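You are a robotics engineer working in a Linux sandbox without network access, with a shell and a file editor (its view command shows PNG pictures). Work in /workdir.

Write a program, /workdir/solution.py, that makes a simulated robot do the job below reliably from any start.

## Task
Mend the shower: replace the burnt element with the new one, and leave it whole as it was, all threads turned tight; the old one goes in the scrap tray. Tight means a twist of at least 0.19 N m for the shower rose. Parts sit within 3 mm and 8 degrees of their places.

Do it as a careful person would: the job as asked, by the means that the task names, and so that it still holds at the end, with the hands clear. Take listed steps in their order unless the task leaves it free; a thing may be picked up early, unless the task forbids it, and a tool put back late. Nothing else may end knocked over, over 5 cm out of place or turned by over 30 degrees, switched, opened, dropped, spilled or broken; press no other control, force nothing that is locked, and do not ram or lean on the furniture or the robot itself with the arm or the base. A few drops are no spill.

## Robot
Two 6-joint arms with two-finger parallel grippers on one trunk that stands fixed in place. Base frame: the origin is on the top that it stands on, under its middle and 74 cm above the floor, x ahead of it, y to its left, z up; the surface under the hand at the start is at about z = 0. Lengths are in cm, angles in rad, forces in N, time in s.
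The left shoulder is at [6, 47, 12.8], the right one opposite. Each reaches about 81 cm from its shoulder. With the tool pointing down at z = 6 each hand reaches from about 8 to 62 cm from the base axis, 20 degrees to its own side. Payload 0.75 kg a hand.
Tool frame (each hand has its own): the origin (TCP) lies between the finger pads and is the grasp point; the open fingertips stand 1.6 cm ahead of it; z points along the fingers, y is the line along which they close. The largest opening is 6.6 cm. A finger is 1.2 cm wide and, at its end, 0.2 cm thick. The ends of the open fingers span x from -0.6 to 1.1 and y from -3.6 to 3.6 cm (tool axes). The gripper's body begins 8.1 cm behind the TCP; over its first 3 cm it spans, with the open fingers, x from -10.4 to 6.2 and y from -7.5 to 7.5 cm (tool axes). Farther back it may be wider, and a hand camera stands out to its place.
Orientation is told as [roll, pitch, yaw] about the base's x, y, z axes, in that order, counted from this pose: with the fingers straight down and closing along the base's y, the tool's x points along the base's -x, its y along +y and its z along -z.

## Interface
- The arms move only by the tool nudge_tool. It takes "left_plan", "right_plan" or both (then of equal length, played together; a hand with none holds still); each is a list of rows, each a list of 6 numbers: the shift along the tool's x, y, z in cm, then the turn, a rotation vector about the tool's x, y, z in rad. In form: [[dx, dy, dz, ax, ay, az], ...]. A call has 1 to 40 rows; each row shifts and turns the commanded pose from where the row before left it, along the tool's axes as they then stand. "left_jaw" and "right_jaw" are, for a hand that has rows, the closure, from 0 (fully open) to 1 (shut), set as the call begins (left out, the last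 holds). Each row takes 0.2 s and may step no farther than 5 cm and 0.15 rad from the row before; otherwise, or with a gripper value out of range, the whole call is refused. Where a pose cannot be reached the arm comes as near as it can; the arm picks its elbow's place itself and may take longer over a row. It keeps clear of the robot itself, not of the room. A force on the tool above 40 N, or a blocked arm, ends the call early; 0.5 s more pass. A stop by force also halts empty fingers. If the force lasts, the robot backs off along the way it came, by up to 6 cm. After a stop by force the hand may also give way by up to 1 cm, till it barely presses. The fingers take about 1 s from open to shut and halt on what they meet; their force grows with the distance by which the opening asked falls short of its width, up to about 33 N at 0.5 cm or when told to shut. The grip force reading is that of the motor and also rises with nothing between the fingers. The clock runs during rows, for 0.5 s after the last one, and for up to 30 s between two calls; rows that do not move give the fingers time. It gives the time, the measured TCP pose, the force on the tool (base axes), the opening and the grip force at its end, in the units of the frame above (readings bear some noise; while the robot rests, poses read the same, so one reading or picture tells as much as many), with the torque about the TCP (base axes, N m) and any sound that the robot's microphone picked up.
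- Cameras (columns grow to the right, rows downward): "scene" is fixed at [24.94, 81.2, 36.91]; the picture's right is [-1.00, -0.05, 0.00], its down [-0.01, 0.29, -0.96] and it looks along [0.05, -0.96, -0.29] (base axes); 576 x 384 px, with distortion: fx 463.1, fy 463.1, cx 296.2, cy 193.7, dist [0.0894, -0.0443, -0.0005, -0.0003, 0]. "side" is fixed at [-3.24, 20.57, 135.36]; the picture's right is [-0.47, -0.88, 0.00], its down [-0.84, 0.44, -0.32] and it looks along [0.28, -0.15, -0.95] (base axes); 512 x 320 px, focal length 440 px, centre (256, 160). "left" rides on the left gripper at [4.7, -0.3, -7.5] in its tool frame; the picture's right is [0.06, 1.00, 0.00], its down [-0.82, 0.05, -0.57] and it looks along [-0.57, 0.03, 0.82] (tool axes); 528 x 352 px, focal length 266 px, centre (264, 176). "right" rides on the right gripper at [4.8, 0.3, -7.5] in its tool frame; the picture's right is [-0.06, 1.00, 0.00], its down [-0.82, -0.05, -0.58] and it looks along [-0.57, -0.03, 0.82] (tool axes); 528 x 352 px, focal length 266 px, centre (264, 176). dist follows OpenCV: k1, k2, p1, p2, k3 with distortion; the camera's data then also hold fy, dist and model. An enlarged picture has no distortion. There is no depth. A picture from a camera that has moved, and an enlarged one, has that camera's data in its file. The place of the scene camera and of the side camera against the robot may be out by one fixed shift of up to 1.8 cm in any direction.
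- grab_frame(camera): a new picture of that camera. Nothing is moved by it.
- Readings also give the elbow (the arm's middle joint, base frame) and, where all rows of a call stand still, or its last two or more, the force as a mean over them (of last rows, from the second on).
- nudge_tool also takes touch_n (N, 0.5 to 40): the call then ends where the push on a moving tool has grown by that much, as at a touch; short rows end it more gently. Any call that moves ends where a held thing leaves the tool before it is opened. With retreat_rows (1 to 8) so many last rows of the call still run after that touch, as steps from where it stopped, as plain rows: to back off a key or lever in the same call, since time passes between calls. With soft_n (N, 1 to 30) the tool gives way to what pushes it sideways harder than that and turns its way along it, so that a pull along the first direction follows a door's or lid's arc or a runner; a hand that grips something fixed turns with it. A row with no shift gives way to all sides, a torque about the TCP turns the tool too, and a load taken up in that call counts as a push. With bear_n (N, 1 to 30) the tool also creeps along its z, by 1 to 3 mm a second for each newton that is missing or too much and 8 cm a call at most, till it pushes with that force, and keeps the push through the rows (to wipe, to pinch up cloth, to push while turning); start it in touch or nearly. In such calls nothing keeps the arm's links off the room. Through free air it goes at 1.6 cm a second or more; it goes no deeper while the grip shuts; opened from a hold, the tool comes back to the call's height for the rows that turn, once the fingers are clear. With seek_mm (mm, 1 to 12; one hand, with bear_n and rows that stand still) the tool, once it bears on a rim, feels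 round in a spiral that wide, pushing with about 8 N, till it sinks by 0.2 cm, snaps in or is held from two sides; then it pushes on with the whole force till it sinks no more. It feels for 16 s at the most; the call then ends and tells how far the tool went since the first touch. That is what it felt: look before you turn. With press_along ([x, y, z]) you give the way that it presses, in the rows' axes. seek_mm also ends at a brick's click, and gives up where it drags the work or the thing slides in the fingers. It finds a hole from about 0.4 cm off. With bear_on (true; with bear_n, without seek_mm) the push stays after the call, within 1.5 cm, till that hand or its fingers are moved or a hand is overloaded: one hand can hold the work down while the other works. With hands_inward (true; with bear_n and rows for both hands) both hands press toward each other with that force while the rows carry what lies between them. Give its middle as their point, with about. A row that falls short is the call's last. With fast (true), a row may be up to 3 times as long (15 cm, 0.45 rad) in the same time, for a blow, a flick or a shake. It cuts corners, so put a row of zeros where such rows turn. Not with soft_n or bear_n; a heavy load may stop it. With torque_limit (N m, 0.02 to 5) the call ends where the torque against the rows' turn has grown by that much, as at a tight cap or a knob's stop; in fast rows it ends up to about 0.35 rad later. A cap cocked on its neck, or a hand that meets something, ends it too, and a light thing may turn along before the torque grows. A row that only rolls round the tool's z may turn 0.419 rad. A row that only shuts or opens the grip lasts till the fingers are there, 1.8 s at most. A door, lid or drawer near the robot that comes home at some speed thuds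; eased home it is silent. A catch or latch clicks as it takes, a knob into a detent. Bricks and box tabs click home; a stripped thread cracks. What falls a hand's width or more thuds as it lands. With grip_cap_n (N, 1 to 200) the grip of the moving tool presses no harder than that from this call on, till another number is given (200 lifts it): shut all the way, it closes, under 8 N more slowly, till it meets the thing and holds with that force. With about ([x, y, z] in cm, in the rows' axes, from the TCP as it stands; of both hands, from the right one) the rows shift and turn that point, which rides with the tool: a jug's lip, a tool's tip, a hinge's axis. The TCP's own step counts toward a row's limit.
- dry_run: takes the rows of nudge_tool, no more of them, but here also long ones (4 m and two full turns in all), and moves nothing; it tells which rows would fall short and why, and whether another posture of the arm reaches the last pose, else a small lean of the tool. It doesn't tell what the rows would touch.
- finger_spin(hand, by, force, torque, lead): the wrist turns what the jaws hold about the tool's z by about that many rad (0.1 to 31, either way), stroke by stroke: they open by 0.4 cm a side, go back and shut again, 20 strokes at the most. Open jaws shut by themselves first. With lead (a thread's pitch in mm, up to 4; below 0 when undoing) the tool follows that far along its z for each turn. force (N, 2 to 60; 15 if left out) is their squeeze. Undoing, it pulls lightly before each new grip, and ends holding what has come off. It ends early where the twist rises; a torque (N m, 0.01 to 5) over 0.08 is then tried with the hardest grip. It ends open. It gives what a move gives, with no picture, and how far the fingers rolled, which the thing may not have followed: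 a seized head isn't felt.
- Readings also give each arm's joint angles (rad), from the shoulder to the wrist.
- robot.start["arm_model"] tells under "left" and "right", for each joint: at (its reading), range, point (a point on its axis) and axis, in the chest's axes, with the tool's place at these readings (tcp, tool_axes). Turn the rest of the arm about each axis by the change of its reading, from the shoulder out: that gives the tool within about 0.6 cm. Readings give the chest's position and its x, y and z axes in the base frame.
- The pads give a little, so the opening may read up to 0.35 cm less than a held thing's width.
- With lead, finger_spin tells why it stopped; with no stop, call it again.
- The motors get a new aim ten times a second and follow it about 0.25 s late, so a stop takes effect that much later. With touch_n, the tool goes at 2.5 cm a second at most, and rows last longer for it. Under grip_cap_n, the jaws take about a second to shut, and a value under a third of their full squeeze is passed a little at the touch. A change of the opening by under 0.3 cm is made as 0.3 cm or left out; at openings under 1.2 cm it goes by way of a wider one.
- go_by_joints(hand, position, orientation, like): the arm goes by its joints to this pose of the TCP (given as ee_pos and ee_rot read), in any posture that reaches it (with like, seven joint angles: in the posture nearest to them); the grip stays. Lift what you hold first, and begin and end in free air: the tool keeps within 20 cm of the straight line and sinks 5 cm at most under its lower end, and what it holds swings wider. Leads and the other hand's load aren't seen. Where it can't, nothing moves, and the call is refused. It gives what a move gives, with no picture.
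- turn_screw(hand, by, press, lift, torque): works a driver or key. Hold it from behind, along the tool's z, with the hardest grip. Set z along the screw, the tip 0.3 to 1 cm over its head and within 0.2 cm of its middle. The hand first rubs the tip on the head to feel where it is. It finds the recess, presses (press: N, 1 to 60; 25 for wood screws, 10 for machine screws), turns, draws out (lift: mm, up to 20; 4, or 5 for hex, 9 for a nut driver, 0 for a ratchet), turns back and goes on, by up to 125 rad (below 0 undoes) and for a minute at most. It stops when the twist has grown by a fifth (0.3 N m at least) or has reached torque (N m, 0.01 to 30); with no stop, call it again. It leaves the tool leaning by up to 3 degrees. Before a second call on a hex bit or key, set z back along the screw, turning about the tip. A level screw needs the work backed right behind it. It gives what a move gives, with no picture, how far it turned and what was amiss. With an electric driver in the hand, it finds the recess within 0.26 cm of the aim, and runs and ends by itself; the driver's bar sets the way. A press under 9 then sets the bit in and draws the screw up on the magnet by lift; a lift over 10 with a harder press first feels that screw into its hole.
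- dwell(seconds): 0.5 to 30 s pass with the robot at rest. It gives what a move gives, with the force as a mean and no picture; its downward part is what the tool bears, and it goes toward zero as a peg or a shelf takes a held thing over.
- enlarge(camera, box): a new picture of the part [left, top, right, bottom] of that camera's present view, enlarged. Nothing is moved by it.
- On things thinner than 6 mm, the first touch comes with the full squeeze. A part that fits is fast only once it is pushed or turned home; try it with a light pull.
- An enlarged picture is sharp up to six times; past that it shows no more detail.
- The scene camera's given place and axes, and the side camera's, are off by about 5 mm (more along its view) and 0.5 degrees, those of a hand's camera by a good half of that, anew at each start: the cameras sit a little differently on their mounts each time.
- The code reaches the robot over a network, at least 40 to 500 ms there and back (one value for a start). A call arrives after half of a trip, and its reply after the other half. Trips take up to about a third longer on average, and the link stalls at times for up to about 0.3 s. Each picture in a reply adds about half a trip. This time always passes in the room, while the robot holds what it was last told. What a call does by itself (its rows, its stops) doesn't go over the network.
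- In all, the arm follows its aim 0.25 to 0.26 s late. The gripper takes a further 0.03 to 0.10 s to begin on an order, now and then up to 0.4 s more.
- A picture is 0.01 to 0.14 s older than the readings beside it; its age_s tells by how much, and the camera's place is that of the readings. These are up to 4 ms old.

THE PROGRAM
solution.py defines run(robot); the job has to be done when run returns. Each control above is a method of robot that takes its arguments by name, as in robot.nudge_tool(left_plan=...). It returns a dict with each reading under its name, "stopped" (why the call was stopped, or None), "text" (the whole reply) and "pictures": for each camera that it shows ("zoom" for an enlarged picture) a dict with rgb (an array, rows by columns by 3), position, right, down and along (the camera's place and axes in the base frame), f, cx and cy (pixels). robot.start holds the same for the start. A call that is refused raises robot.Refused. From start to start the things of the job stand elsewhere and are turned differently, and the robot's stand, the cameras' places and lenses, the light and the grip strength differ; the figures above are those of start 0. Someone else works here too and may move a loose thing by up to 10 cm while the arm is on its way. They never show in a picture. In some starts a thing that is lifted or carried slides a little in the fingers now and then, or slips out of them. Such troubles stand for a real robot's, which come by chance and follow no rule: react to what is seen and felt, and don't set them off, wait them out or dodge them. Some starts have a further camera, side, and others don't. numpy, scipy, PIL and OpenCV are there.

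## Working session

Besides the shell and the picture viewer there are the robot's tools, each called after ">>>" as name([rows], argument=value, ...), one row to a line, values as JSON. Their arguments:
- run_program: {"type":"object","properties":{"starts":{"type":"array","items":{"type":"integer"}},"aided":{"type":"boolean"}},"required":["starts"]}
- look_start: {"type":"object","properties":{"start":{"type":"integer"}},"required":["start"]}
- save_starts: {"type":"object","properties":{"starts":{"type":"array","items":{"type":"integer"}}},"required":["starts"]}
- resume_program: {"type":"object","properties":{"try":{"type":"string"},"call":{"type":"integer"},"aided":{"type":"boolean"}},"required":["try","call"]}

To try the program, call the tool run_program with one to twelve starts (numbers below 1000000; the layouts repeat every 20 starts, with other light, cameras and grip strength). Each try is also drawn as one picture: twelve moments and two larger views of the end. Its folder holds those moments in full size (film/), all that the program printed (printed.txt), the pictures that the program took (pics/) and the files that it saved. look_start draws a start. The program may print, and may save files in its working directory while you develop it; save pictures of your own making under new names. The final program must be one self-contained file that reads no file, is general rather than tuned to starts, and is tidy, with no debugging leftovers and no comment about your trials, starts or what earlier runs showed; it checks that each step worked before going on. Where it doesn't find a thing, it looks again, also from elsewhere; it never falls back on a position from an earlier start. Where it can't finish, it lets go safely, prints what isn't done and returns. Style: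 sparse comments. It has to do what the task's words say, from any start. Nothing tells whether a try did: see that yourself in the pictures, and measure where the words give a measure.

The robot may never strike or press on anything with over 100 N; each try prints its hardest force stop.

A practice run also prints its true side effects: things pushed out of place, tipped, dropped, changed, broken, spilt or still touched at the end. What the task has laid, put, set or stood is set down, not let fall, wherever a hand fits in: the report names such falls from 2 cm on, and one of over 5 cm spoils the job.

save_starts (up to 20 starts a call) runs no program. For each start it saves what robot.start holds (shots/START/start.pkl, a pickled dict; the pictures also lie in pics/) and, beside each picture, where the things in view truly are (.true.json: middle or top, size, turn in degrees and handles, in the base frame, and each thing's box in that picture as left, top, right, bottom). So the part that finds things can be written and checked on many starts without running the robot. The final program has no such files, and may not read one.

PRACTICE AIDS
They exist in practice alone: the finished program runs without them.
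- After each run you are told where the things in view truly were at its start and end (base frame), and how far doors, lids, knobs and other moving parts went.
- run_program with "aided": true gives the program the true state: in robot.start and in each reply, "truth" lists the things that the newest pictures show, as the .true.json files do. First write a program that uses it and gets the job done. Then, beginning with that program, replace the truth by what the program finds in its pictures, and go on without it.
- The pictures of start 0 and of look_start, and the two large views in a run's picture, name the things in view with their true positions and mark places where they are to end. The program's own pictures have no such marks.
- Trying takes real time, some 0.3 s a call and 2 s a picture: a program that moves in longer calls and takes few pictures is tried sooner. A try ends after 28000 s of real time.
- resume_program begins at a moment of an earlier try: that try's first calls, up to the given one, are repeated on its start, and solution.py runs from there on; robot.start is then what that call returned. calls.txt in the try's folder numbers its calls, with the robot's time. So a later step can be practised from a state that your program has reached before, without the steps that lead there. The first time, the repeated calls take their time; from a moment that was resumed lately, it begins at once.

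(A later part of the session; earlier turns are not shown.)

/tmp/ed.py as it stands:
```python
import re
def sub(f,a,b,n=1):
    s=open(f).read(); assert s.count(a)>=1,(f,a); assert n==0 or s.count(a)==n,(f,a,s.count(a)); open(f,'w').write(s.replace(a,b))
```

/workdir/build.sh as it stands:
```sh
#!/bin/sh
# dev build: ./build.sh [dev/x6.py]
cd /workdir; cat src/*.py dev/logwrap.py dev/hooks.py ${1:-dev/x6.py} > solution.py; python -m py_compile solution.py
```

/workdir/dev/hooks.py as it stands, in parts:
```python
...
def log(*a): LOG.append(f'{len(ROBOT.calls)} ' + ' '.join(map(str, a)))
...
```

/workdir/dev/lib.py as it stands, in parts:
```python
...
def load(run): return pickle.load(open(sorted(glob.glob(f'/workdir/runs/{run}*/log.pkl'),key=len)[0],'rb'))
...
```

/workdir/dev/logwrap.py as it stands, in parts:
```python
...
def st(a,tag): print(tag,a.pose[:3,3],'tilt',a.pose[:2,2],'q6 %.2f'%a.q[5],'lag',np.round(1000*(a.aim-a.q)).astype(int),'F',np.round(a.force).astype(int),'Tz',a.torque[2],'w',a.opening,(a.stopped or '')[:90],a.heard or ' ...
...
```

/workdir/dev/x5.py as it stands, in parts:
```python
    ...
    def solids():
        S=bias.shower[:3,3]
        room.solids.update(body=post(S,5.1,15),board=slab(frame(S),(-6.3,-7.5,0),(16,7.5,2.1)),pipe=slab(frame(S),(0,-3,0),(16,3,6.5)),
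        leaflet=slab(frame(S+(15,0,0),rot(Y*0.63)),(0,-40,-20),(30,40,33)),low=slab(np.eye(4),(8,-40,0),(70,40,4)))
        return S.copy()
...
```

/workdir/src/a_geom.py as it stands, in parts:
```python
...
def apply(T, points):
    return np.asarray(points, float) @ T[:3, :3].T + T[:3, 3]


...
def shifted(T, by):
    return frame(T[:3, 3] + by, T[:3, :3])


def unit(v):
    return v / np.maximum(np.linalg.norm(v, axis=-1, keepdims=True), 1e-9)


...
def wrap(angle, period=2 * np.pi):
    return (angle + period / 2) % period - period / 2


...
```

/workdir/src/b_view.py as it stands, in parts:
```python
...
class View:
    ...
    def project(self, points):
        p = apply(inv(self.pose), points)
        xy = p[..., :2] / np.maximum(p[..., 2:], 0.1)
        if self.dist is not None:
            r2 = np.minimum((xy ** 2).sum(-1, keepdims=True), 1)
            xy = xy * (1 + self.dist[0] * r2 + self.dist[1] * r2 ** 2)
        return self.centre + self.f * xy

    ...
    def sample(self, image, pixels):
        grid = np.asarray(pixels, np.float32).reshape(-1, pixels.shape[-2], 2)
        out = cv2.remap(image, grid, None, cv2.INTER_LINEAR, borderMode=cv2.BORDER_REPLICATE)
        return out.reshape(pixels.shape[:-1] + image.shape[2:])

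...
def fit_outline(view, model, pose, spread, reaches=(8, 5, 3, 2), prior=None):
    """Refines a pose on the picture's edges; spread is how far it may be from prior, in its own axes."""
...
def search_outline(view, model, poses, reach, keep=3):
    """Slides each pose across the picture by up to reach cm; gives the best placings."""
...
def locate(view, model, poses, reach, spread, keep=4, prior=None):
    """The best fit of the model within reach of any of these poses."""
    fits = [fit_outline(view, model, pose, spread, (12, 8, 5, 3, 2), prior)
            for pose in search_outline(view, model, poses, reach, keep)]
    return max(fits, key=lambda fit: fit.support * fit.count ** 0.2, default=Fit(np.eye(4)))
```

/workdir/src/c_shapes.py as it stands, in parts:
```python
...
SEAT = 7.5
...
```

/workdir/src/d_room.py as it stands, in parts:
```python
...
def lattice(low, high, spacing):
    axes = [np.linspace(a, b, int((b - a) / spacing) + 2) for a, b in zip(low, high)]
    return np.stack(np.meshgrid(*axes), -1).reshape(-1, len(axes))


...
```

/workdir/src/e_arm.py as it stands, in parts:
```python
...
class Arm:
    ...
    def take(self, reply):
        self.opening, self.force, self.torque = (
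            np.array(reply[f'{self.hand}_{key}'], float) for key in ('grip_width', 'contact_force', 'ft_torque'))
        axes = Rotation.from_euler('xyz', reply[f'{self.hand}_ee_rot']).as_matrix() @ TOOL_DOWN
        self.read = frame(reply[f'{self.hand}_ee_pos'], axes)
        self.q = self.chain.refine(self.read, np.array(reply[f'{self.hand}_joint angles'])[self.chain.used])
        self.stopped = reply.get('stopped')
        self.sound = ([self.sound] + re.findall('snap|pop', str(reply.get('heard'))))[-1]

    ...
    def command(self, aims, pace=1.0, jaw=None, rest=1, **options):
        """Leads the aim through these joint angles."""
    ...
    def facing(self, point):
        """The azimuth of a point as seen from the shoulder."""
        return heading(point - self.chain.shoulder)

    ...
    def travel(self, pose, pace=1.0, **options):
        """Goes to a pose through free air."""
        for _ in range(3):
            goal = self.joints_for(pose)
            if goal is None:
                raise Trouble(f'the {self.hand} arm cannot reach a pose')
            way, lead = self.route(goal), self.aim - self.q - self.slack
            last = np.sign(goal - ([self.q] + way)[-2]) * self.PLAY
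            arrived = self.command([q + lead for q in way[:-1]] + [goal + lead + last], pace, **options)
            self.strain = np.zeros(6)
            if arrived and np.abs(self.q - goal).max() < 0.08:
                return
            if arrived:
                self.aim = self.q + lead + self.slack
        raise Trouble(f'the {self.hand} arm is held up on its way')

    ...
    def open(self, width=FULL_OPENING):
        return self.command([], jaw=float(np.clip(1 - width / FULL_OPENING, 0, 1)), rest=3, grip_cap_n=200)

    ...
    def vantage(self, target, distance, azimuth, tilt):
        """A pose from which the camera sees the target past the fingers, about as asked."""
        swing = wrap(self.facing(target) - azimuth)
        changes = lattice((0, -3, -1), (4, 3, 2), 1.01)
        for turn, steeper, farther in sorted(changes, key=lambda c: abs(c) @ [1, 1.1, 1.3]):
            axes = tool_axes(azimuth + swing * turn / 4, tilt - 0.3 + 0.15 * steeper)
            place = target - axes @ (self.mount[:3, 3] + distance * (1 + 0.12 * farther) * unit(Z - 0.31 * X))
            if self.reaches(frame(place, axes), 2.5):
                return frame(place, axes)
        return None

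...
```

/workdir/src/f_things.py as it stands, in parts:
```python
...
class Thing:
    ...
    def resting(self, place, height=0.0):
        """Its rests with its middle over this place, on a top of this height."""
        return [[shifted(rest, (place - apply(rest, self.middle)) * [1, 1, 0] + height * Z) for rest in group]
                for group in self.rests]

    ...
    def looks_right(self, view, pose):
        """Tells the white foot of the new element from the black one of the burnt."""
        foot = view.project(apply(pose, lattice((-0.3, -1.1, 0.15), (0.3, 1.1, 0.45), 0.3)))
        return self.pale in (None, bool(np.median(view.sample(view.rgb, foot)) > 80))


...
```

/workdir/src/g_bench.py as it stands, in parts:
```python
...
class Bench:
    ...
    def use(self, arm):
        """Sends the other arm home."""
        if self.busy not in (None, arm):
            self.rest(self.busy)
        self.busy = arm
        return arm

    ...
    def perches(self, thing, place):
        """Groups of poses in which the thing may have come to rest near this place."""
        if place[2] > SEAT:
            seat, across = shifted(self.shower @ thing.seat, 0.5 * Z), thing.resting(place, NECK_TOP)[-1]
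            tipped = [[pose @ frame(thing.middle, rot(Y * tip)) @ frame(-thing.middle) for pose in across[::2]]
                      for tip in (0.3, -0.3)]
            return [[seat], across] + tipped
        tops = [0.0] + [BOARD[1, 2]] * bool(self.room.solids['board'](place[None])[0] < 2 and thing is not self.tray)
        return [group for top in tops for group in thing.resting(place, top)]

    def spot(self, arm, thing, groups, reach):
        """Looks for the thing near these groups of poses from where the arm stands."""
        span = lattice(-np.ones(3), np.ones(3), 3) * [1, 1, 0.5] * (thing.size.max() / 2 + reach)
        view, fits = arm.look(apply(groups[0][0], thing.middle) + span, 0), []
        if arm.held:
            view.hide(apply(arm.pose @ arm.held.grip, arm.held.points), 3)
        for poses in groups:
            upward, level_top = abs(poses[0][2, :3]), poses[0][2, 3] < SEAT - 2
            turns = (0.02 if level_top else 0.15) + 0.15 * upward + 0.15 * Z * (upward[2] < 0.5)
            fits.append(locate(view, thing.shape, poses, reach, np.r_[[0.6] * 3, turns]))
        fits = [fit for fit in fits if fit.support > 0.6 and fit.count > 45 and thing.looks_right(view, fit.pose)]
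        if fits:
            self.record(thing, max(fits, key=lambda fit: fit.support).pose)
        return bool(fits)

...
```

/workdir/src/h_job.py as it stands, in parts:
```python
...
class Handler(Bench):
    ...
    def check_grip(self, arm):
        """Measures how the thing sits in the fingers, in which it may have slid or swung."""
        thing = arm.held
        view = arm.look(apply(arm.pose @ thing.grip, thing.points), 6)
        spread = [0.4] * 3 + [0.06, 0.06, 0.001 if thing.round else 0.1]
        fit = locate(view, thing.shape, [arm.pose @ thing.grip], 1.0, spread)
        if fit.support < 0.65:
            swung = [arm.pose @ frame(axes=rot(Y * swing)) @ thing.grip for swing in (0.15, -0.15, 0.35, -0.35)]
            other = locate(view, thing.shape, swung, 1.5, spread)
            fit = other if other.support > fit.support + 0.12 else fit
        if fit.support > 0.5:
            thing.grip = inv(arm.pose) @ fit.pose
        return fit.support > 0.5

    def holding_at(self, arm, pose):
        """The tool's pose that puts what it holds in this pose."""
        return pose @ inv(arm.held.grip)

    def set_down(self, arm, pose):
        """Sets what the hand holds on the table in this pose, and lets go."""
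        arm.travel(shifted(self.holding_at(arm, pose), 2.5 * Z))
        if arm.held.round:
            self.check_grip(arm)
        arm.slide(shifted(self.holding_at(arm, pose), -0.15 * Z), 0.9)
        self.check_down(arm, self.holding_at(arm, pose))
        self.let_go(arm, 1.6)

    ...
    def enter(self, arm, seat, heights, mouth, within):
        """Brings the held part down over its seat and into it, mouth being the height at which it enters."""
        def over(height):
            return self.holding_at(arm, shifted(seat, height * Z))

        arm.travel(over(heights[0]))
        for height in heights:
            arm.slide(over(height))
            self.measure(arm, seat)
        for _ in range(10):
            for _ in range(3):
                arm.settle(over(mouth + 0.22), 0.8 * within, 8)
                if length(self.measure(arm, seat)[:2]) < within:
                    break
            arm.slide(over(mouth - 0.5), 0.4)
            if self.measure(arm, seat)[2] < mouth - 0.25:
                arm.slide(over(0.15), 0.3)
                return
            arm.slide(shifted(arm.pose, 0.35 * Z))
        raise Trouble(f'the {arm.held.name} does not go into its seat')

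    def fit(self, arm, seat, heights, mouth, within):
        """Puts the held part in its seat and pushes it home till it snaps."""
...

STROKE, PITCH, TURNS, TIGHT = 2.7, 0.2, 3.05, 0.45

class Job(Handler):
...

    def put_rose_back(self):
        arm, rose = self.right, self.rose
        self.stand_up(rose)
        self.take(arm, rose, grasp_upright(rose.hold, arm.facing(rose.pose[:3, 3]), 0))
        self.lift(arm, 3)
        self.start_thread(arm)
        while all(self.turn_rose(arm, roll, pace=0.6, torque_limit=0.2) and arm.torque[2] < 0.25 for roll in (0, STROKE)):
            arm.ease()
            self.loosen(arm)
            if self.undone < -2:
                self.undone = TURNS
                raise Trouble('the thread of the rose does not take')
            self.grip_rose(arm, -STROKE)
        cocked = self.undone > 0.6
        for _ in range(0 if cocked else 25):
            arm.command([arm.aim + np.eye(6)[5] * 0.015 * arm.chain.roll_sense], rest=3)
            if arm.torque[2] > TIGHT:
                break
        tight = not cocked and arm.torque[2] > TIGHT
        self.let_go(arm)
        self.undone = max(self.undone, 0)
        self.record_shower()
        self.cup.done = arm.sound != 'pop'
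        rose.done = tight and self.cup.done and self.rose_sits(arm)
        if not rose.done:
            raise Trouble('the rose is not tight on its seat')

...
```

```bash
cd /workdir && cat > /tmp/e1.py <<'E'
exec(open('/tmp/ed.py').read())
A='src/e_arm.py'; H='src/h_job.py'; G='src/g_bench.py'; F='src/f_things.py'
sub(A,"self.stopped = reply.get('stopped')\n","self.stopped = reply.get('stopped') or next((reply[key] for key in reply if 'out of reach' in key), None)\n")
sub(A,'''            if arrived and np.abs(self.q - goal).max() < 0.08:
                return
            if arrived:
                self.aim = self.q + lead + self.slack
''','''            if arrived and np.abs(self.q - goal).max() < 0.08:
                return
''')
sub(A,'''        swing = wrap(self.facing(target) - azimuth)
''','''        swing, sight = wrap(self.facing(target) - azimuth), unit(Z - 0.31 * X + 0.5 * Y * bool(self.held))
''')
sub(A,"(1 + 0.12 * farther) * unit(Z - 0.31 * X))","(1 + 0.12 * farther) * sight)")
sub(A,"sees the target past the fingers, about","sees the target past the fingers and their load, about")
sub(H,"        arm.travel(shifted(self.holding_at(arm, pose), 2.5 * Z))","        self.use(arm).travel(shifted(self.holding_at(arm, pose), 2.5 * Z))")
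sub(H,"        arm.travel(over(heights[0]))","        self.use(arm).travel(over(heights[0]))")
sub(H,'''        thing = arm.held
        axes = (arm.pose @ thing.grip)[:3, :3]
''','''        thing = self.use(arm).held
        axes = (arm.pose @ thing.grip)[:3, :3]
''')
sub(F,'''        foot = view.project(apply(pose, lattice((-0.3, -1.1, 0.15), (0.3, 1.1, 0.45), 0.3)))
        return self.pale in (None, bool(np.median(view.sample(view.rgb, foot)) > 80))
''','''        body = view.project(apply(pose, lattice((-0.3, -0.4, 0.15), (0.3, 0.4, 4.3), 0.2)))
        return self.pale in (None, bool(np.percentile(view.sample(view.rgb, body).mean(-1), 80) > 80))
''')
sub(F,"Tells the white foot of the new element from the black one of the burnt.","Tells the bright new element from the blackened one.")
sub(G,'''        fits = [fit for fit in fits if fit.support > 0.6 and fit.count > 45 and thing.looks_right(view, fit.pose)]
''','''        fits = [fit for fit in fits if fit.support > (0.72 if thing is self.tray else 0.6) and fit.count > 40
                and (thing.pose is not None or thing.looks_right(view, fit.pose))]
''')
sub(G,'''        if place[2] > SEAT:
''','''        if thing is self.tray:
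            return thing.resting(place)
        if place[2] > SEAT:
''')
sub(G,"bool(self.room.solids['board'](place[None])[0] < 2 and thing is not self.tray)","bool(self.room.solids['board'](place[None])[0] < 2)")
E
python /tmp/e1.py && ./build.sh && grep -n "arm.travel\|arm.slide" src/h_job.py src/g_bench.py | wc -l; awk '$1>=325 && $1<=375' runs/029_start39/trace.txt | cut -c1-150
```

```text
25
325 > measure right 
325 > check_grip right
326 check_grip cup sup 0.95 n 59 at [36.85 -5.44  8.17] off [ 0.002  0.007 -0.02  -0.     0.003  0.   ]
326 < check_grip 1.0 [ 1.586 -0.002  4.298  1.279 -2.516 -0.222]
327 see_shower  sup 0.85 n 60 at [36.84 -5.41  0.01] off [-0.007 -0.011  0.011 -0.001  0.001  0.001]
327 < measure [ 0.    -0.041  0.554  0.003  0.002  0.002] 
329 > force right  
333 !! right  snap [ 0.1  2.3 11.9] 4.01
333 < force 1.0 
334 > measure right 
334 > check_grip right
335 check_grip cup sup 0.91 n 58 at [36.89 -5.34  7.6 ] off [ 0.026  0.03   0.023  0.006 -0.005  0.   ]
335 < check_grip 1.0 [ 1.54  -0.006  4.289  1.283 -2.523 -0.218]
336 see_shower  sup 0.84 n 62 at [36.86 -5.37  0.01] off [0.014 0.026 0.008 0.    0.001 0.   ]
336 < measure [ 0.032  0.036 -0.004  0.002 -0.012  0.005] 
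336 > let_go right 
342 > put_rose_back
342 > stand_up rose
342 > take right rose 
344 spot rose sup 0.39 n 88 at [ 36.93 -26.73  -0.87] off [ 0.38  -0.223 -0.613  0.004  0.005  0.01 ]
344 > free_hands
344 > regain rose
344 > find rose
344 > inspect rose  
346 spot rose sup 0.84 n 117 at [ 36.43 -26.84  -0.12] off [-0.117 -0.327 -0.12   0.001  0.003 -0.   ]
346 spot rose sup 0.41 n 88 at [ 34.53 -28.43   5.31] off 
347 < inspect 1.0 
347 > put_rose_back
347 > stand_up rose
347 > take right rose 
349 spot rose sup 0.90 n 86 at [ 36.48 -26.81  -0.18] off [ 0.051  0.024 -0.056 -0.001  0.     0.001]
362 > check_grip right
363 check_grip rose sup 0.77 n 66 at [ 36.51 -26.76   2.83] off [ 0.009 -0.032  0.044 -0.006 -0.002  0.   ]
363 < check_grip 1.0 [-0.059 -0.013  6.771 -0.907  3.006  0.004]
363 > start_thread right
364 > check_grip right
365 check_grip rose sup 0.82 n 67 at [37.88 -4.99 16.07] off [-0.011 -0.018 -0.015 -0.002  0.003  0.   ]
365 < check_grip 1.0 [-0.037 -0.016  6.784  0.907 -3.005 -0.004]
371 > check_grip right
372 check_grip rose sup 0.78 n 67 at [36.63 -5.47 10.38] off [ 0.012  0.007  0.018  0.002 -0.001 -0.   ]
372 < check_grip 1.0 [-0.05  -0.021  6.766  0.908 -3.007 -0.003]
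373 see_shower  sup 0.68 n 19 at [36.9  -5.35 -0.  ] off [ 0.048  0.043 -0.003  0.001  0.002 -0.001]
```

```bash
cd /workdir && cat > /tmp/d1.py <<'E'
exec(open('/workdir/dev/lib.py').read())
import collections
H=collections.Counter()
for d in sorted(glob.glob('/workdir/runs/02[89]*')):
    L=pickle.load(open(d+'/log.pkl','rb')); st=[x['n'] for x in L['notes'] if x.get('step')=='start_thread']
    for name,kw,r in L['calls']:
        if r.get('heard'): H[str(r['heard'])]+=1
    if not st: continue
    out=[]
    for i,(name,kw,r) in enumerate(L['calls']):
        if i<st[-1] or name!='nudge_tool' or 'right_plan' not in kw: continue
        if 'torque_limit' in kw: out=[o for o in out if o[0]=='(']+[f"({r['right_ft_torque'][2]:.2f}{'!' if r['stopped'] else ''})"]; q0=r['right_joint angles'][6]
        elif out and r['right_grip_width']<6 and 'right_jaw' not in kw and len(kw['right_plan'])==4: out.append(f"{r['right_ft_torque'][2]:.2f}@{(r['right_joint angles'][6]-q0)*1000:.0f}")
    print(d[-10:],' '.join(out))
print(H)
E
python /tmp/d1.py
```

```text
28_start14 (0.11) (0.09) (0.13) (0.11) (0.04) (0.04) (0.06) (0.00) (-0.40!) -0.25@0 0.05@0 0.27@4 0.23@16 0.31@27 0.31@46 0.34@54 0.37@74 0.39@89 0.38@103 0.36@119 0.40@135 0.41@149 0.41@168 0.42@177 0.42@191 0.48@203
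28_start16 (0.06) (0.10) (0.10) (0.07) (0.08) (0.05) (-0.30!) -0.01@-2 0.10@-2 0.26@5 0.27@19 0.31@33 0.29@47 0.34@63 0.34@75 0.37@94 0.34@105 0.40@124 0.37@133 0.37@148 0.40@164 0.41@180 0.42@196 0.40@211 0.41@227 0.42@239 0.42@255 0.54@264
28_start19 (0.09) (0.09) (0.05) (0.06) (0.08) (0.06) (-0.30!) -0.16@-2 0.13@0 0.29@0 0.37@12 0.37@25 0.38@40 0.39@60 0.40@70 0.40@87 0.42@96 0.38@117 0.43@131 0.42@147 0.39@164 0.46@173
028_start3 (0.07) (0.05) (0.12) (0.09) (0.11) (0.08) (0.10) (-0.34!) -0.12@0 0.11@0 0.38@0 0.41@13 0.37@30 0.41@41 0.42@58 0.39@74 0.42@83 0.45@98 0.69@98
028_start4 (0.05) (0.07) (0.02) (0.13) (0.14) (0.06) (-0.39!) -0.10@0 -0.02@0 0.24@0 0.30@16 0.36@30 0.34@42 0.38@54 0.36@66 0.38@85 0.39@96 0.42@117 0.39@127 0.42@146 0.40@155 0.42@176 0.39@187 0.55@195
028_start5 (0.05) (0.07) (0.11) (0.12) (0.09) (0.10) (0.22) (-0.20!) -0.01@0 0.27@0 0.42@2 0.59@7
028_start8 (0.08) (0.07) (0.11) (0.09) (0.05) (0.04) (-0.24!) -0.17@0 0.07@0 0.34@0 0.37@16 0.35@32 0.33@39 0.35@54 0.37@68 0.39@84 0.40@101 0.41@117 0.44@131 0.40@147 0.41@162 0.42@176 0.41@192 0.47@206
028_start9 (0.01) (0.03) (0.09) (0.05) (0.05) (0.17) (-0.24!) -0.13@0 0.10@0 0.36@2 0.37@11 0.40@27 0.40@42 0.36@55 0.38@70 0.39@93 0.39@100 0.40@114 0.43@131 0.38@147 0.41@159 0.52@168
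29_start11 (0.05) (0.05) (0.03) (0.06) (0.11) (0.08) (0.08) (-0.37!) -0.12@0 0.10@0 0.25@2 0.41@11 0.40@26 0.44@40 0.46@53
29_start12 (0.07) (0.12) (0.11) (0.09) (0.16) (0.12) (-0.34!) -0.27@0 -0.05@0 0.19@0 0.35@7 0.39@15 0.41@33 0.40@47 0.48@61
29_start13 (0.11) (0.07) (0.07) (0.06) (0.07) (0.10) (0.05) (-0.31!) -0.14@0 0.13@0 0.25@0 0.43@5 0.41@17 0.45@31 0.44@55 0.42@62 0.45@75 0.45@99 0.51@106
29_start17 (0.14) (0.12) (0.12) (0.06) (0.10) (0.06) (0.16) (-0.24!) -0.01@0 0.23@2 0.37@2 0.68@2
29_start18 (0.10) (0.12) (0.03) (0.17) (0.02) (0.07) (-0.24!) 0.03@0 0.16@0 0.29@7 0.25@21 0.31@33 0.29@44 0.35@63 0.35@75 0.34@94 0.37@103 0.40@121 0.39@138 0.40@148 0.41@164 0.35@178 0.37@194 0.39@208 0.41@225 0.38@239 0.56@244
29_start20 (0.11) (0.11) (0.10) (0.09) (0.06) (0.01) (0.12) (-0.28!) -0.17@0 0.06@1 0.34@3 0.40@8 0.38@22 0.41@42 0.42@57 0.42@71 0.41@85 0.40@99 0.46@110
29_start24 (0.08) (0.15) (0.06) (0.11) (0.08) (0.09) (0.08) (-0.35!) -0.06@0 0.14@0 0.29@2 0.39@10 0.41@26 0.39@44 0.38@54 0.42@70 0.43@84 0.41@101 0.62@101
29_start36 (0.05) (0.11) (0.11) (0.09) (0.09) (0.07) (0.07) (-0.37!) -0.11@0 0.02@0 0.25@0 0.41@11 0.40@19 0.43@37 0.42@52 0.41@72 0.42@80 0.41@96 0.37@114 0.47@120
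29_start39 (0.08) (0.09) (0.08) (0.07) (0.04) (0.12) (0.06) (-0.43!) -0.11@0 0.00@0 0.24@0 0.41@9 0.39@28 0.44@35 0.39@52 0.34@70 0.43@77 0.40@96 0.54@101
29_start45 (0.11) (0.08) (0.11) (0.11) (0.11) (0.10) (0.08) (-0.39!) -0.20@0 0.04@0 0.30@0 0.42@4 0.39@28 0.45@39 0.37@51 0.40@65 0.38@82 0.42@91 0.60@101
Counter({'pop': 42, 'snap': 38})
```

```bash
cd /workdir && cat > /tmp/e1.py <<'E'
exec(open('/tmp/ed.py').read())
A='src/e_arm.py'; H='src/h_job.py'; G='src/g_bench.py'; F='src/f_things.py'; B='src/b_view.py'
sub(B,'''    fits = [fit_outline(view, model, pose, spread, (12, 8, 5, 3, 2), prior)
            for pose in search_outline(view, model, poses, reach, keep)]
''','''    guesses = search_outline(view, model, poses, reach, keep) + (poses if len(poses) == 1 else [])
    fits = [fit_outline(view, model, pose, spread, (12, 8, 5, 3, 2), prior) for pose in guesses]
''')
sub(H,"STROKE, PITCH, TURNS, TIGHT = 2.7, 0.2, 3.05, 0.45","STROKE, PITCH, TURNS = 2.7, 0.2, 3.05\nTIGHT, HOME = 0.38, 0.56  # twists as read, in N m; they include the wrist's friction")
sub(H,'''        cocked = self.undone > 0.6
        for _ in range(0 if cocked else 25):
            arm.command([arm.aim + np.eye(6)[5] * 0.015 * arm.chain.roll_sense], rest=3)
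            if arm.torque[2] > TIGHT:
                break
        tight = not cocked and arm.torque[2] > TIGHT
''','''        cocked = self.undone > 0.6
        tight = not cocked and self.tighten(arm)
''')
sub(H,'''    def put_rose_back(self):''','''    def tighten(self, arm):
        """Turns on in small steps till the rose comes to its stop; tells whether it is tight."""
        for _ in range(45):
            arm.command([arm.aim + np.eye(6)[5] * 0.012 * arm.chain.roll_sense], rest=3)
            if arm.torque[2] > HOME:
                break
        return arm.torque[2] > TIGHT

    def put_rose_back(self):''')
E
python /tmp/e1.py && ./build.sh
```

```text
(no output)
```

>>> run_program(starts=[15,29,35,49,101,102,103,106,107,108,110,114], aided=true)

```text
start 15: the program ran to its end; ended at 711 s after 428 calls; force stops 0; side effects: none; picture: runs/030_start15/film.png
truly, at the start (base frame, cm): new element middle [48.3, 6.3, 1.0], turned -73.0 degrees; shower rose middle [36.5, -15.0, 11.1], turned -90.0 degrees; shower scrap top [36.5, 18.0, 0.4], turned -90.0 degrees; slotted block middle [35.0, 2.0, 0.8], turned -90.0 degrees; scrap tray middle [36.5, 18.0, 1.5], turned -90.0 degrees; shower leaflet middle [64.8, -13.6, 13.3], turned -85.0 degrees
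truly, at the end (base frame, cm): new element middle [36.5, -15.0, 10.5], turned 89.0 degrees; shower rose middle [36.5, -15.0, 11.1], turned 59.0 degrees; burnt element middle [36.5, 17.6, 1.6], turned 141.0 degrees; shower scrap top [36.5, 18.0, 0.4], turned -90.0 degrees; scrap tray middle [36.5, 18.0, 1.5], turned -90.0 degrees; slotted block middle [35.0, 2.0, 0.8], turned -90.0 degrees
rose off [ 0.003 -0.017  0.03   0.004 -0.005  0.   ] 0.9122807017543859 0.8870967741935484
real 833 s

start 29: the program ran to its end; ended at 705 s after 424 calls; force stops 0; side effects: none; picture: runs/030_start29/film.png
truly, at the start (base frame, cm): new element middle [35.0, -5.0, 1.0], turned 99.0 degrees; shower rose middle [36.5, -15.0, 11.1], turned -90.0 degrees; shower scrap top [36.5, 18.0, 0.4], turned -90.0 degrees; slotted block middle [35.0, 2.0, 0.8], turned -90.0 degrees; scrap tray middle [36.5, 18.0, 1.5], turned -90.0 degrees; shower leaflet middle [62.8, -19.8, 13.3], turned -86.0 degrees
truly, at the end (base frame, cm): new element middle [36.5, -15.0, 10.5], turned 90.0 degrees; shower rose middle [36.5, -15.0, 11.1], turned 86.0 degrees; burnt element middle [37.1, 18.9, 1.4], turned -136.0 degrees; shower scrap top [36.5, 18.0, 0.4], turned -90.0 degrees; scrap tray middle [36.5, 18.0, 1.5], turned -90.0 degrees; slotted block middle [35.0, 2.0, 0.8], turned -90.0 degrees; shower leaflet middle [62.8, -19.8, 13.3], turned -86.0 degrees
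rose off [ 0.014 -0.005  0.057  0.01  -0.009  0.   ] 0.9107142857142857 0.8951612903225806
real 829 s

start 35: the program ran to its end; ended at 555 s after 392 calls; force stops 0; side effects: none; picture: runs/030_start35/film.png
truly, at the start (base frame, cm): new element middle [48.3, 6.3, 1.0], turned -73.0 degrees; shower rose middle [36.5, -15.0, 11.1], turned -90.0 degrees; shower scrap top [36.5, 18.0, 0.4], turned -90.0 degrees; slotted block middle [35.0, 2.0, 0.8], turned -90.0 degrees; scrap tray middle [36.5, 18.0, 1.5], turned -90.0 degrees; shower leaflet middle [64.8, -13.6, 13.3], turned -85.0 degrees
truly, at the end (base frame, cm): new element middle [36.5, -15.0, 10.5], turned 90.0 degrees; heating cup middle [36.5, -15.0, 10.7], turned -90.0 degrees; shower rose middle [21.6, -30.3, 3.6], turned -90.0 degrees; burnt element middle [36.0, 17.8, 1.6], turned 139.0 degrees; shower scrap top [36.5, 18.0, 0.4], turned -90.0 degrees; scrap tray middle [36.5, 18.0, 1.5], turned -90.0 degrees; slotted block middle [35.0, 2.0, 0.8], turned -90.0 degrees; shower leaflet middle [64.8, -13.6, 13.3], turned -85.0 degrees
trouble: lost the rose 347
trouble: lost the rose 352
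trouble: lost the rose 357
trouble: lost the rose 362
trouble: lost the rose 367
trouble: lost the rose 372
trouble: lost the rose 377
trouble: lost the rose 382
trouble: lost the rose 387
trouble: lost the rose 392
GAVE UP 392 lost the rose
real 678 s

start 49: the program ran to its end; ended at 708 s after 479 calls; force stops 0; side effects: none; picture: runs/030_start49/film.png
truly, at the start (base frame, cm): new element middle [35.0, -5.0, 1.0], turned 99.0 degrees; shower rose middle [36.5, -15.0, 11.1], turned -90.0 degrees; shower scrap top [36.5, 18.0, 0.4], turned -90.0 degrees; slotted block middle [35.0, 2.0, 0.8], turned -90.0 degrees; scrap tray middle [36.5, 18.0, 1.5], turned -90.0 degrees; shower leaflet middle [62.8, -19.8, 13.3], turned -86.0 degrees
truly, at the end (base frame, cm): new element middle [36.5, -15.0, 10.5], turned 89.0 degrees; heating cup middle [36.5, -15.0, 10.7], turned -92.0 degrees; shower rose middle [36.5, -15.0, 11.1], turned 88.0 degrees; burnt element middle [36.7, 18.4, 1.4], turned -140.0 degrees; shower scrap top [36.5, 18.0, 0.4], turned -90.0 degrees; scrap tray middle [36.5, 18.0, 1.5], turned -90.0 degrees; slotted block middle [35.0, 2.0, 0.8], turned -90.0 degrees; shower leaflet middle [62.8, -19.8, 13.3], turned -86.0 degrees
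trouble: lost the rose 338
rose off [-0.009 -0.006  0.038  0.007 -0.005  0.   ] 0.8301886792452831 0.9274193548387096
real 861 s

start 101: the program ran to its end; ended at 714 s after 391 calls; force stops 0; side effects: none; picture: runs/030_start101/film.png
truly, at the start (base frame, cm): new element middle [33.7, 2.2, 1.0], turned -113.0 degrees; shower rose middle [26.5, -10.0, 11.1], turned -90.0 degrees; shower scrap top [26.5, 23.0, 0.4], turned -90.0 degrees; slotted block middle [25.0, 7.0, 0.8], turned -90.0 degrees; scrap tray middle [26.5, 23.0, 1.5], turned -90.0 degrees; shower leaflet middle [53.6, -1.3, 13.3], turned -81.0 degrees
truly, at the end (base frame, cm): new element middle [26.5, -10.0, 10.5], turned 89.0 degrees; shower rose middle [26.5, -10.0, 11.1], turned 88.0 degrees; burnt element middle [26.2, 23.1, 1.6], turned 137.0 degrees; shower scrap top [26.5, 23.0, 0.4], turned -90.0 degrees; scrap tray middle [26.5, 23.0, 1.5], turned -90.0 degrees; slotted block middle [25.0, 7.0, 0.8], turned -90.0 degrees
rose off [-0.012  0.01   0.041  0.008 -0.005 -0.   ] 0.9152542372881356 0.8709677419354839
real 842 s

start 102: the program ran to its end; ended at 687 s after 441 calls; force stops 0; side effects: none; picture: runs/030_start102/film.png
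truly, at the start (base frame, cm): new element middle [21.1, -10.2, 1.0], turned 51.0 degrees; shower rose middle [36.5, -15.0, 11.1], turned -90.0 degrees; shower scrap top [36.5, 18.0, 0.4], turned -90.0 degrees; shower leaflet middle [65.7, -21.7, 13.3], turned -88.0 degrees; scrap tray middle [36.5, 18.0, 1.5], turned -90.0 degrees; slotted block middle [35.0, 2.0, 0.8], turned -90.0 degrees
truly, at the end (base frame, cm): new element middle [36.5, -15.0, 10.5], turned 93.0 degrees; shower rose middle [36.5, -15.0, 11.1], turned 79.0 degrees; burnt element middle [37.0, 18.6, 1.4], turned -140.0 degrees; shower scrap top [36.5, 18.0, 0.4], turned -90.0 degrees; scrap tray middle [36.5, 18.0, 1.5], turned -90.0 degrees; slotted block middle [35.0, 2.0, 0.8], turned -90.0 degrees
rose off [ 0.021 -0.022  0.085  0.01  -0.016 -0.   ] 0.8727272727272727 0.864
real 827 s

start 103: the program ran to its end; ended at 607 s after 393 calls; force stops 0; side effects: none; picture: runs/030_start103/film.png
truly, at the start (base frame, cm): new element middle [19.6, 2.2, 1.0], turned -38.0 degrees; shower rose middle [36.5, -5.0, 11.1], turned -90.0 degrees; shower scrap top [36.5, 28.0, 0.4], turned -90.0 degrees; slotted block middle [35.0, 12.0, 0.8], turned -90.0 degrees; scrap tray middle [36.5, 28.0, 1.5], turned -90.0 degrees; shower leaflet middle [64.4, 1.3, 13.3], turned -99.0 degrees
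truly, at the end (base frame, cm): new element middle [36.5, -5.0, 10.5], turned 88.0 degrees; shower rose middle [36.5, -5.0, 11.1], turned 63.0 degrees; burnt element middle [37.7, 28.5, 1.4], turned -122.0 degrees; shower scrap top [36.5, 28.0, 0.4], turned -90.0 degrees; scrap tray middle [36.5, 28.0, 1.5], turned -90.0 degrees; slotted block middle [35.0, 12.0, 0.8], turned -90.0 degrees
rose off [-0.006  0.009  0.067  0.011 -0.008 -0.   ] 0.9180327868852459 0.9112903225806451
real 763 s

start 106: the program ran to its end; ended at 701 s after 433 calls; force stops 0; side effects: none; picture: runs/030_start106/film.png
truly, at the start (base frame, cm): new element middle [20.6, -7.5, 1.0], turned 35.0 degrees; shower rose middle [36.5, -15.0, 11.1], turned -90.0 degrees; shower scrap top [36.5, 18.0, 0.4], turned -90.0 degrees; slotted block middle [35.0, 2.0, 0.8], turned -90.0 degrees; shower leaflet middle [61.2, -24.0, 13.3], turned -103.0 degrees; scrap tray middle [36.5, 18.0, 1.5], turned -90.0 degrees
truly, at the end (base frame, cm): new element middle [36.5, -15.0, 10.5], turned 92.0 degrees; shower rose middle [36.5, -15.0, 11.1], turned 88.0 degrees; burnt element middle [36.7, 19.1, 1.4], turned -140.0 degrees; shower scrap top [36.5, 18.0, 0.4], turned -90.0 degrees; scrap tray middle [36.5, 18.0, 1.5], turned -90.0 degrees; shower leaflet middle [61.2, -24.0, 13.3], turned -103.0 degrees; slotted block middle [35.0, 2.0, 0.8], turned -90.0 degrees
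trouble: lost the cup 277
rose off [-0.01  -0.003  0.1    0.013 -0.013 -0.   ] 0.8909090909090909 0.936
real 843 s

start 107: the program ran to its end; ended at 718 s after 415 calls; force stops 0; side effects: none; picture: runs/030_start107/film.png
truly, at the start (base frame, cm): new element middle [42.3, 4.9, 1.0], turned -92.0 degrees; shower rose middle [36.5, -15.0, 11.1], turned -90.0 degrees; shower scrap top [36.5, 18.0, 0.4], turned -90.0 degrees; slotted block middle [35.0, 2.0, 0.8], turned -90.0 degrees; scrap tray middle [36.5, 18.0, 1.5], turned -90.0 degrees; shower leaflet middle [62.0, -11.8, 13.3], turned -95.0 degrees
truly, at the end (base frame, cm): new element middle [36.5, -15.0, 10.5], turned 90.0 degrees; shower rose middle [36.5, -15.0, 11.1], turned 92.0 degrees; burnt element middle [36.7, 18.7, 1.4], turned -137.0 degrees; shower scrap top [36.5, 18.0, 0.4], turned -90.0 degrees; scrap tray middle [36.5, 18.0, 1.5], turned -90.0 degrees; slotted block middle [35.0, 2.0, 0.8], turned -90.0 degrees; shower leaflet middle [62.0, -11.8, 13.3], turned -95.0 degrees
rose off [ 0.009 -0.015  0.065  0.007 -0.01  -0.   ] 0.9322033898305084 0.9112903225806451
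real 818 s

start 108: the program ran to its end; ended at 745 s after 478 calls; force stops 0; side effects: none; picture: runs/030_start108/film.png
truly, at the start (base frame, cm): new element middle [45.8, 1.1, 1.0], turned 77.0 degrees; shower rose middle [36.5, -15.0, 11.1], turned -90.0 degrees; shower scrap top [36.5, 18.0, 0.4], turned -90.0 degrees; slotted block middle [35.0, 2.0, 0.8], turned -90.0 degrees; scrap tray middle [36.5, 18.0, 1.5], turned -90.0 degrees; shower leaflet middle [63.3, -21.2, 13.3], turned -95.0 degrees
truly, at the end (base frame, cm): new element middle [36.5, -15.0, 10.5], turned 91.0 degrees; shower rose middle [36.5, -15.0, 11.1], turned 97.0 degrees; burnt element middle [36.8, 18.7, 1.4], turned -138.0 degrees; shower scrap top [36.5, 18.0, 0.4], turned -90.0 degrees; scrap tray middle [36.5, 18.0, 1.5], turned -90.0 degrees; slotted block middle [35.0, 2.0, 0.8], turned -90.0 degrees; shower leaflet middle [63.3, -21.2, 13.3], turned -95.0 degrees
trouble: lost the rose 348
rose off [ 0.02  -0.021  0.091  0.01  -0.015  0.   ] 0.9285714285714286 0.9274193548387096
real 859 s

start 110: the program ran to its end; ended at 1279 s after 939 calls; force stops 21, the hardest at 72 N; side effects: none; picture: runs/030_start110/film.png
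truly, at the start (base frame, cm): new element middle [16.1, -8.9, 1.0], turned 127.0 degrees; shower rose middle [31.5, -10.0, 11.1], turned -90.0 degrees; shower scrap top [31.5, 23.0, 0.4], turned -90.0 degrees; slotted block middle [30.0, 7.0, 0.8], turned -90.0 degrees; shower leaflet middle [56.6, -14.6, 13.3], turned -98.0 degrees; scrap tray middle [31.5, 23.0, 1.5], turned -90.0 degrees
truly, at the end (base frame, cm): new element middle [15.9, -1.2, 1.2], turned -162.0 degrees; heating cup middle [18.0, -24.6, 3.2], turned -93.0 degrees; shower rose middle [31.3, -30.6, 3.6], turned -86.0 degrees; burnt element middle [32.3, 23.5, 1.4], turned -138.0 degrees; shower scrap top [31.5, 23.0, 0.4], turned -90.0 degrees; shower leaflet middle [56.7, -14.7, 13.3], turned -98.0 degrees; scrap tray middle [31.5, 23.0, 1.5], turned -90.0 degrees
trouble: the left arm is held up on its way 239
trouble: the new element was not found 339
trouble: lost the new element 344
trouble: the new element was not found 462
trouble: the left arm is held up on its way 545
trouble: lost the new element 607
trouble: lost the new element 672
trouble: the left arm is held up on its way 754
trouble: the new element was not found 875
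trouble: the left arm is held up on its way 939
GAVE UP 939 the left arm is held up on its way
real 1295 s

start 114: the program ran to its end; ended at 675 s after 437 calls; force stops 0; side effects: none; picture: runs/030_start114/film.png
truly, at the start (base frame, cm): new element middle [12.2, -5.7, 1.0], turned 169.0 degrees; shower rose middle [26.5, -5.0, 11.1], turned -90.0 degrees; shower scrap top [26.5, 28.0, 0.4], turned -90.0 degrees; slotted block middle [25.0, 12.0, 0.8], turned -90.0 degrees; scrap tray middle [26.5, 28.0, 1.5], turned -90.0 degrees; shower leaflet middle [55.5, -1.6, 13.3], turned -90.0 degrees
truly, at the end (base frame, cm): new element middle [26.5, -5.0, 10.5], turned 89.0 degrees; shower rose middle [26.5, -5.0, 11.1], turned 50.0 degrees; burnt element middle [27.2, 28.4, 1.4], turned -140.0 degrees; shower scrap top [26.5, 28.0, 0.4], turned -90.0 degrees; scrap tray middle [26.5, 28.0, 1.5], turned -90.0 degrees; slotted block middle [25.0, 12.0, 0.8], turned -90.0 degrees
rose off [-0.016  0.006  0.097  0.018 -0.007  0.   ] 0.85 0.9112903225806451
real 809 s
```

```bash
cd /workdir; awk '$1>=170 && $1<=345' runs/030_start110/trace.txt | cut -c1-175 | grep -v "< inspect 0"; grep '!!' runs/030_start110/trace.txt | cut -c1-110 | tail -22
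```

```text
171 > let_go left 
177 > check_tray left
177 > inspect scrap tray   
179 spot scrap tray sup 0.98 n 96 at [31.26 23.04 -0.2 ] off 
180 < inspect 1.0 
180 > fit_new
180 > find new element
180 > inspect new element  
183 spot new element sup 0.08 n 106 at [13.49 -8.    1.7 ] off 
185 spot new element sup 0.11 n 106 at [15.42 -7.86  1.77] off 
185 > inspect new element  
188 spot new element sup 0.39 n 112 at [28.75  8.04  1.17] off 
190 spot new element sup 0.34 n 99 at [30.75  7.79  1.53] off 
190 > inspect new element  
193 spot new element sup 0.31 n 103 at [ 48.28 -34.19   1.44] off 
195 spot new element sup 0.25 n 97 at [ 48.8  -33.16   2.02] off 
195 > inspect new element  
198 spot new element sup 0.37 n 106 at [32.57 22.83  0.26] off 
200 spot new element sup 0.41 n 113 at [33.18 22.99  0.25] off 
200 > inspect new element  
202 spot new element sup 0.36 n 110 at [30.92 11.52  1.09] off 
204 spot new element sup 0.37 n 107 at [30.28  6.7   1.63] off 
204 > sweep 
221 > inspect new element  
223 spot new element sup 0.42 n 109 at [13.76 -1.12  1.18] off 
225 spot new element sup 0.43 n 107 at [14.67 -1.6   1.23] off 
225 > inspect new element  
228 spot new element sup 0.40 n 107 at [30.92  6.36  1.25] off 
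230 spot new element sup 0.38 n 107 at [30.84  7.07  1.86] off 
230 > inspect new element  
232 spot new element sup 0.42 n 107 at [30.89  6.2   1.25] off 
234 spot new element sup 0.43 n 101 at [30.76  2.37  1.47] off 
234 > inspect new element  
236 spot new element sup 0.40 n 85 at [76.51 29.06  3.89] off 
237 !! left stopped in row 2 (left hand): the force on the tool passed its limit at 55 N (the readings are from after the   [15.2 -3.7  7.8] 6.55
238 !! left stopped in row 3 (left hand): the force on the tool passed its limit at 54 N (the readings are from after the   [21.9 -3.5  7.4] 6.55
239 !! left stopped in row 3 (left hand): the force on the tool passed its limit at 47 N (the readings are from after the   [-18.6   6.    1.1] 6.55
239 > free_hands
239 > fit_new
239 > find new element
239 > inspect new element  
240 !! left stopped in row 3 (left hand): the force on the tool passed its limit at 40 N (the readings are from after the   [-22.6   2.8  -5.5] 6.55
243 spot new element sup 0.45 n 109 at [13.78 -1.12  1.25] off 
245 spot new element sup 0.42 n 106 at [16.22 -0.64  0.9 ] off 
245 > inspect new element  
248 spot new element sup 0.35 n 102 at [30.63  6.39  1.17] off 
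250 spot new element sup 0.41 n 107 at [30.93  7.31  2.13] off 
250 > inspect new element  
252 spot new element sup 0.42 n 106 at [30.88  6.23  1.3 ] off 
254 spot new element sup 0.46 n 102 at [30.77  2.3   1.38] off 
254 > inspect new element  
256 spot new element sup 0.38 n 85 at [75.9  29.58  4.3 ] off 
257 !! left stopped in row 3 (left hand): the force on the tool passed its limit at 52 N (the readings are from after the   [ 8.1 -0.9  7.2] 6.55
258 !! left stopped in row 3 (left hand): the force on the tool passed its limit at 53 N (the readings are from after the   [16.5 -0.8  7.9] 6.55
260 spot new element sup 0.31 n 97 at [76.35 31.75  3.69] off 
260 > sweep 
277 > inspect new element  
279 spot new element sup 0.53 n 105 at [13.76 -1.18  1.21] off 
281 spot new element sup 0.46 n 106 at [14.15 -1.82  0.84] off 
281 > inspect new element  
284 spot new element sup 0.41 n 104 at [30.95 11.62  1.37] off 
286 spot new element sup 0.38 n 106 at [30.93  7.58  2.23] off 
286 > inspect new element  
288 spot new element sup 0.37 n 107 at [30.55  6.17  1.17] off 
290 spot new element sup 0.43 n 101 at [30.75  2.27  1.42] off 
290 > inspect new element  
292 spot new element sup 0.43 n 115 at [31.08 12.22  0.17] off 
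294 spot new element sup 0.43 n 107 at [30.38 13.08  3.11] off 
294 > inspect new element  
296 spot new element sup 0.74 n 107 at [30.91 24.79  0.79] off 
298 spot new element sup 0.84 n 106 at [30.69 24.7   1.05] off 
298 > inspect new element  
301 spot new element sup 0.41 n 106 at [ 25.63 -16.66   2.28] off 
301 spot new element sup 0.52 n 106 at [ 25.44 -16.94   3.8 ] off 
303 spot new element sup 0.37 n 101 at [ 29.6  -16.65   2.42] off 
303 spot new element sup 0.44 n 109 at [ 24.71 -13.45   3.87] off 
303 > inspect new element  
305 spot new element sup 0.45 n 104 at [ 37.93 -16.43   2.  ] off 
305 spot new element sup 0.42 n 103 at [ 37.48 -13.72   5.36] off 
307 spot new element sup 0.42 n 114 at [ 36.15 -11.95   3.06] off 
307 spot new element sup 0.53 n 95 at [ 37.51 -13.25   6.26] off 
307 > inspect new element  
309 spot new element sup 0.42 n 109 at [ 42.47 -11.2    2.91] off 
309 spot new element sup 0.31 n 114 at [ 42.12 -12.51   5.09] off 
311 spot new element sup 0.43 n 113 at [ 39.55 -11.75   0.8 ] off 
311 spot new element sup 0.42 n 103 at [ 41.04 -12.52   3.79] off 
311 > inspect new element  
313 spot new element sup 0.39 n 106 at [26.09 -7.88  1.36] off 
313 spot new element sup 0.38 n 106 at [30.73 -9.89  4.37] off 
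315 spot new element sup 0.43 n 106 at [27.41 -7.72  2.76] off 
315 spot new element sup 0.37 n 105 at [26.66 -8.99  3.8 ] off 
315 > inspect new element  
317 spot new element sup 0.53 n 106 at [ 39.21 -11.34   2.1 ] off 
317 spot new element sup 0.53 n 99 at [ 38.36 -11.92   4.32] off 
319 spot new element sup 0.42 n 114 at [ 36.38 -15.53   2.43] off 
319 spot new element sup 0.38 n 107 at [ 34.87 -12.34   4.75] off 
319 > inspect new element  
321 spot new element sup 0.57 n 106 at [ 40.62 -11.18   0.92] off 
321 spot new element sup 0.54 n 107 at [ 41.02 -11.66   3.2 ] off 
323 spot new element sup 0.44 n 106 at [ 41.32 -11.78   1.6 ] off 
323 spot new element sup 0.48 n 104 at [41.57 -8.22  3.09] off 
323 > inspect new element  
325 spot new element sup 0.44 n 105 at [27.78 -7.45  0.81] off 
325 spot new element sup 0.39 n 106 at [26.98 -3.58  3.8 ] off 
327 spot new element sup 0.37 n 106 at [26.96 -3.31  1.91] off 
327 spot new element sup 0.41 n 106 at [26.12 -3.71  3.93] off 
327 > inspect new element  
329 spot new element sup 0.28 n 107 at [32.38 -2.86  1.45] off 
329 spot new element sup 0.36 n 107 at [31.58 -3.32  3.42] off 
331 spot new element sup 0.40 n 106 at [31.56 -3.34  1.27] off 
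331 spot new element sup 0.44 n 103 at [34.71 -4.95  2.79] off 
331 > inspect new element  
333 spot new element sup 0.41 n 106 at [42.94 -7.43  0.61] off 
333 spot new element sup 0.48 n 113 at [43.82 -4.37  2.06] off 
335 spot new element sup 0.39 n 109 at [42.84 -7.89  1.72] off 
335 spot new element sup 0.45 n 104 at [41.59 -7.47  4.07] off 
335 > inspect new element  
337 spot new element sup 0.29 n 66 at [ 32.9  -12.46   9.33] off [ 1.728 -2.426  0.048  0.019 -0.044 -0.04 ]
337 spot new element sup 0.35 n 113 at [ 30.66 -10.14   9.24] off 
337 spot new element sup 0.44 n 107 at [31.36 -7.23  9.58] off 
337 spot new element sup 0.40 n 106 at [ 34.72 -12.77  11.65] off 
339 spot new element sup 0.40 n 80 at [32.61 -9.76 10.28] off [1.443 0.278 0.996 0.016 0.013 0.081]
339 spot new element sup 0.42 n 113 at [ 34.02 -10.75   9.79] off 
339 spot new element sup 0.42 n 104 at [ 30.98 -11.57   8.79] off 
339 spot new element sup 0.38 n 106 at [ 33.6  -13.08  10.35] off 
339 > free_hands
339 > fit_new
339 > find new element
339 > inspect new element  
341 spot new element sup 0.61 n 105 at [13.94 -1.51  0.79] off 
342 < inspect 1.0 
342 > pick_lying right new element 
342 > relay new element right 
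342 > take right new element  
344 spot new element sup 0.36 n 106 at [14.49 -1.47  1.31] off [ 0.549  0.042  0.525 -0.168 -0.051 -0.002]
344 > free_hands
344 > regain new element
344 > find new element
344 > inspect new element  
152 !! left  pop [ 3.  -7.8 -4.1] 1.77
237 !! left stopped in row 2 (left hand): the force on the tool passed its limit at 55 N (the readings are fro
238 !! left stopped in row 3 (left hand): the force on the tool passed its limit at 54 N (the readings are fro
239 !! left stopped in row 3 (left hand): the force on the tool passed its limit at 47 N (the readings are fro
240 !! left stopped in row 3 (left hand): the force on the tool passed its limit at 40 N (the readings are fro
257 !! left stopped in row 3 (left hand): the force on the tool passed its limit at 52 N (the readings are fro
258 !! left stopped in row 3 (left hand): the force on the tool passed its limit at 53 N (the readings are fro
406 !! left stopped in row 20 (left hand): the force on the tool passed its limit at 40 N (the readings are fr
409 !! left stopped in row 2 (left hand): the force on the tool passed its limit at 53 N (the readings are fro
410 !! left stopped in row 3 (left hand): the force on the tool passed its limit at 66 N (the readings are fro
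413 !! left stopped in row 4 (left hand): the force on the tool passed its limit at 40 N (the readings are fro
540 !! left stopped in row 20 (left hand): the force on the tool passed its limit at 64 N (the readings are fr
543 !! left stopped in row 2 (left hand): the force on the tool passed its limit at 72 N (the readings are fro
544 !! left stopped in row 3 (left hand): the force on the tool passed its limit at 60 N (the readings are fro
545 !! left stopped in row 2 (left hand): the force on the tool passed its limit at 66 N (the readings are fro
749 !! left stopped in row 23 (left hand): the force on the tool passed its limit at 40 N (the readings are fr
752 !! left stopped in row 3 (left hand): the force on the tool passed its limit at 54 N (the readings are fro
753 !! left stopped in row 3 (left hand): the force on the tool passed its limit at 64 N (the readings are fro
754 !! left stopped in row 3 (left hand): the force on the tool passed its limit at 40 N (the readings are fro
937 !! left stopped in row 22 (left hand): the force on the tool passed its limit at 49 N (the readings are fr
938 !! left stopped in row 2 (left hand): the force on the tool passed its limit at 55 N (the readings are fro
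939 !! left stopped in row 2 (left hand): the force on the tool passed its limit at 49 N (the readings are fro
```

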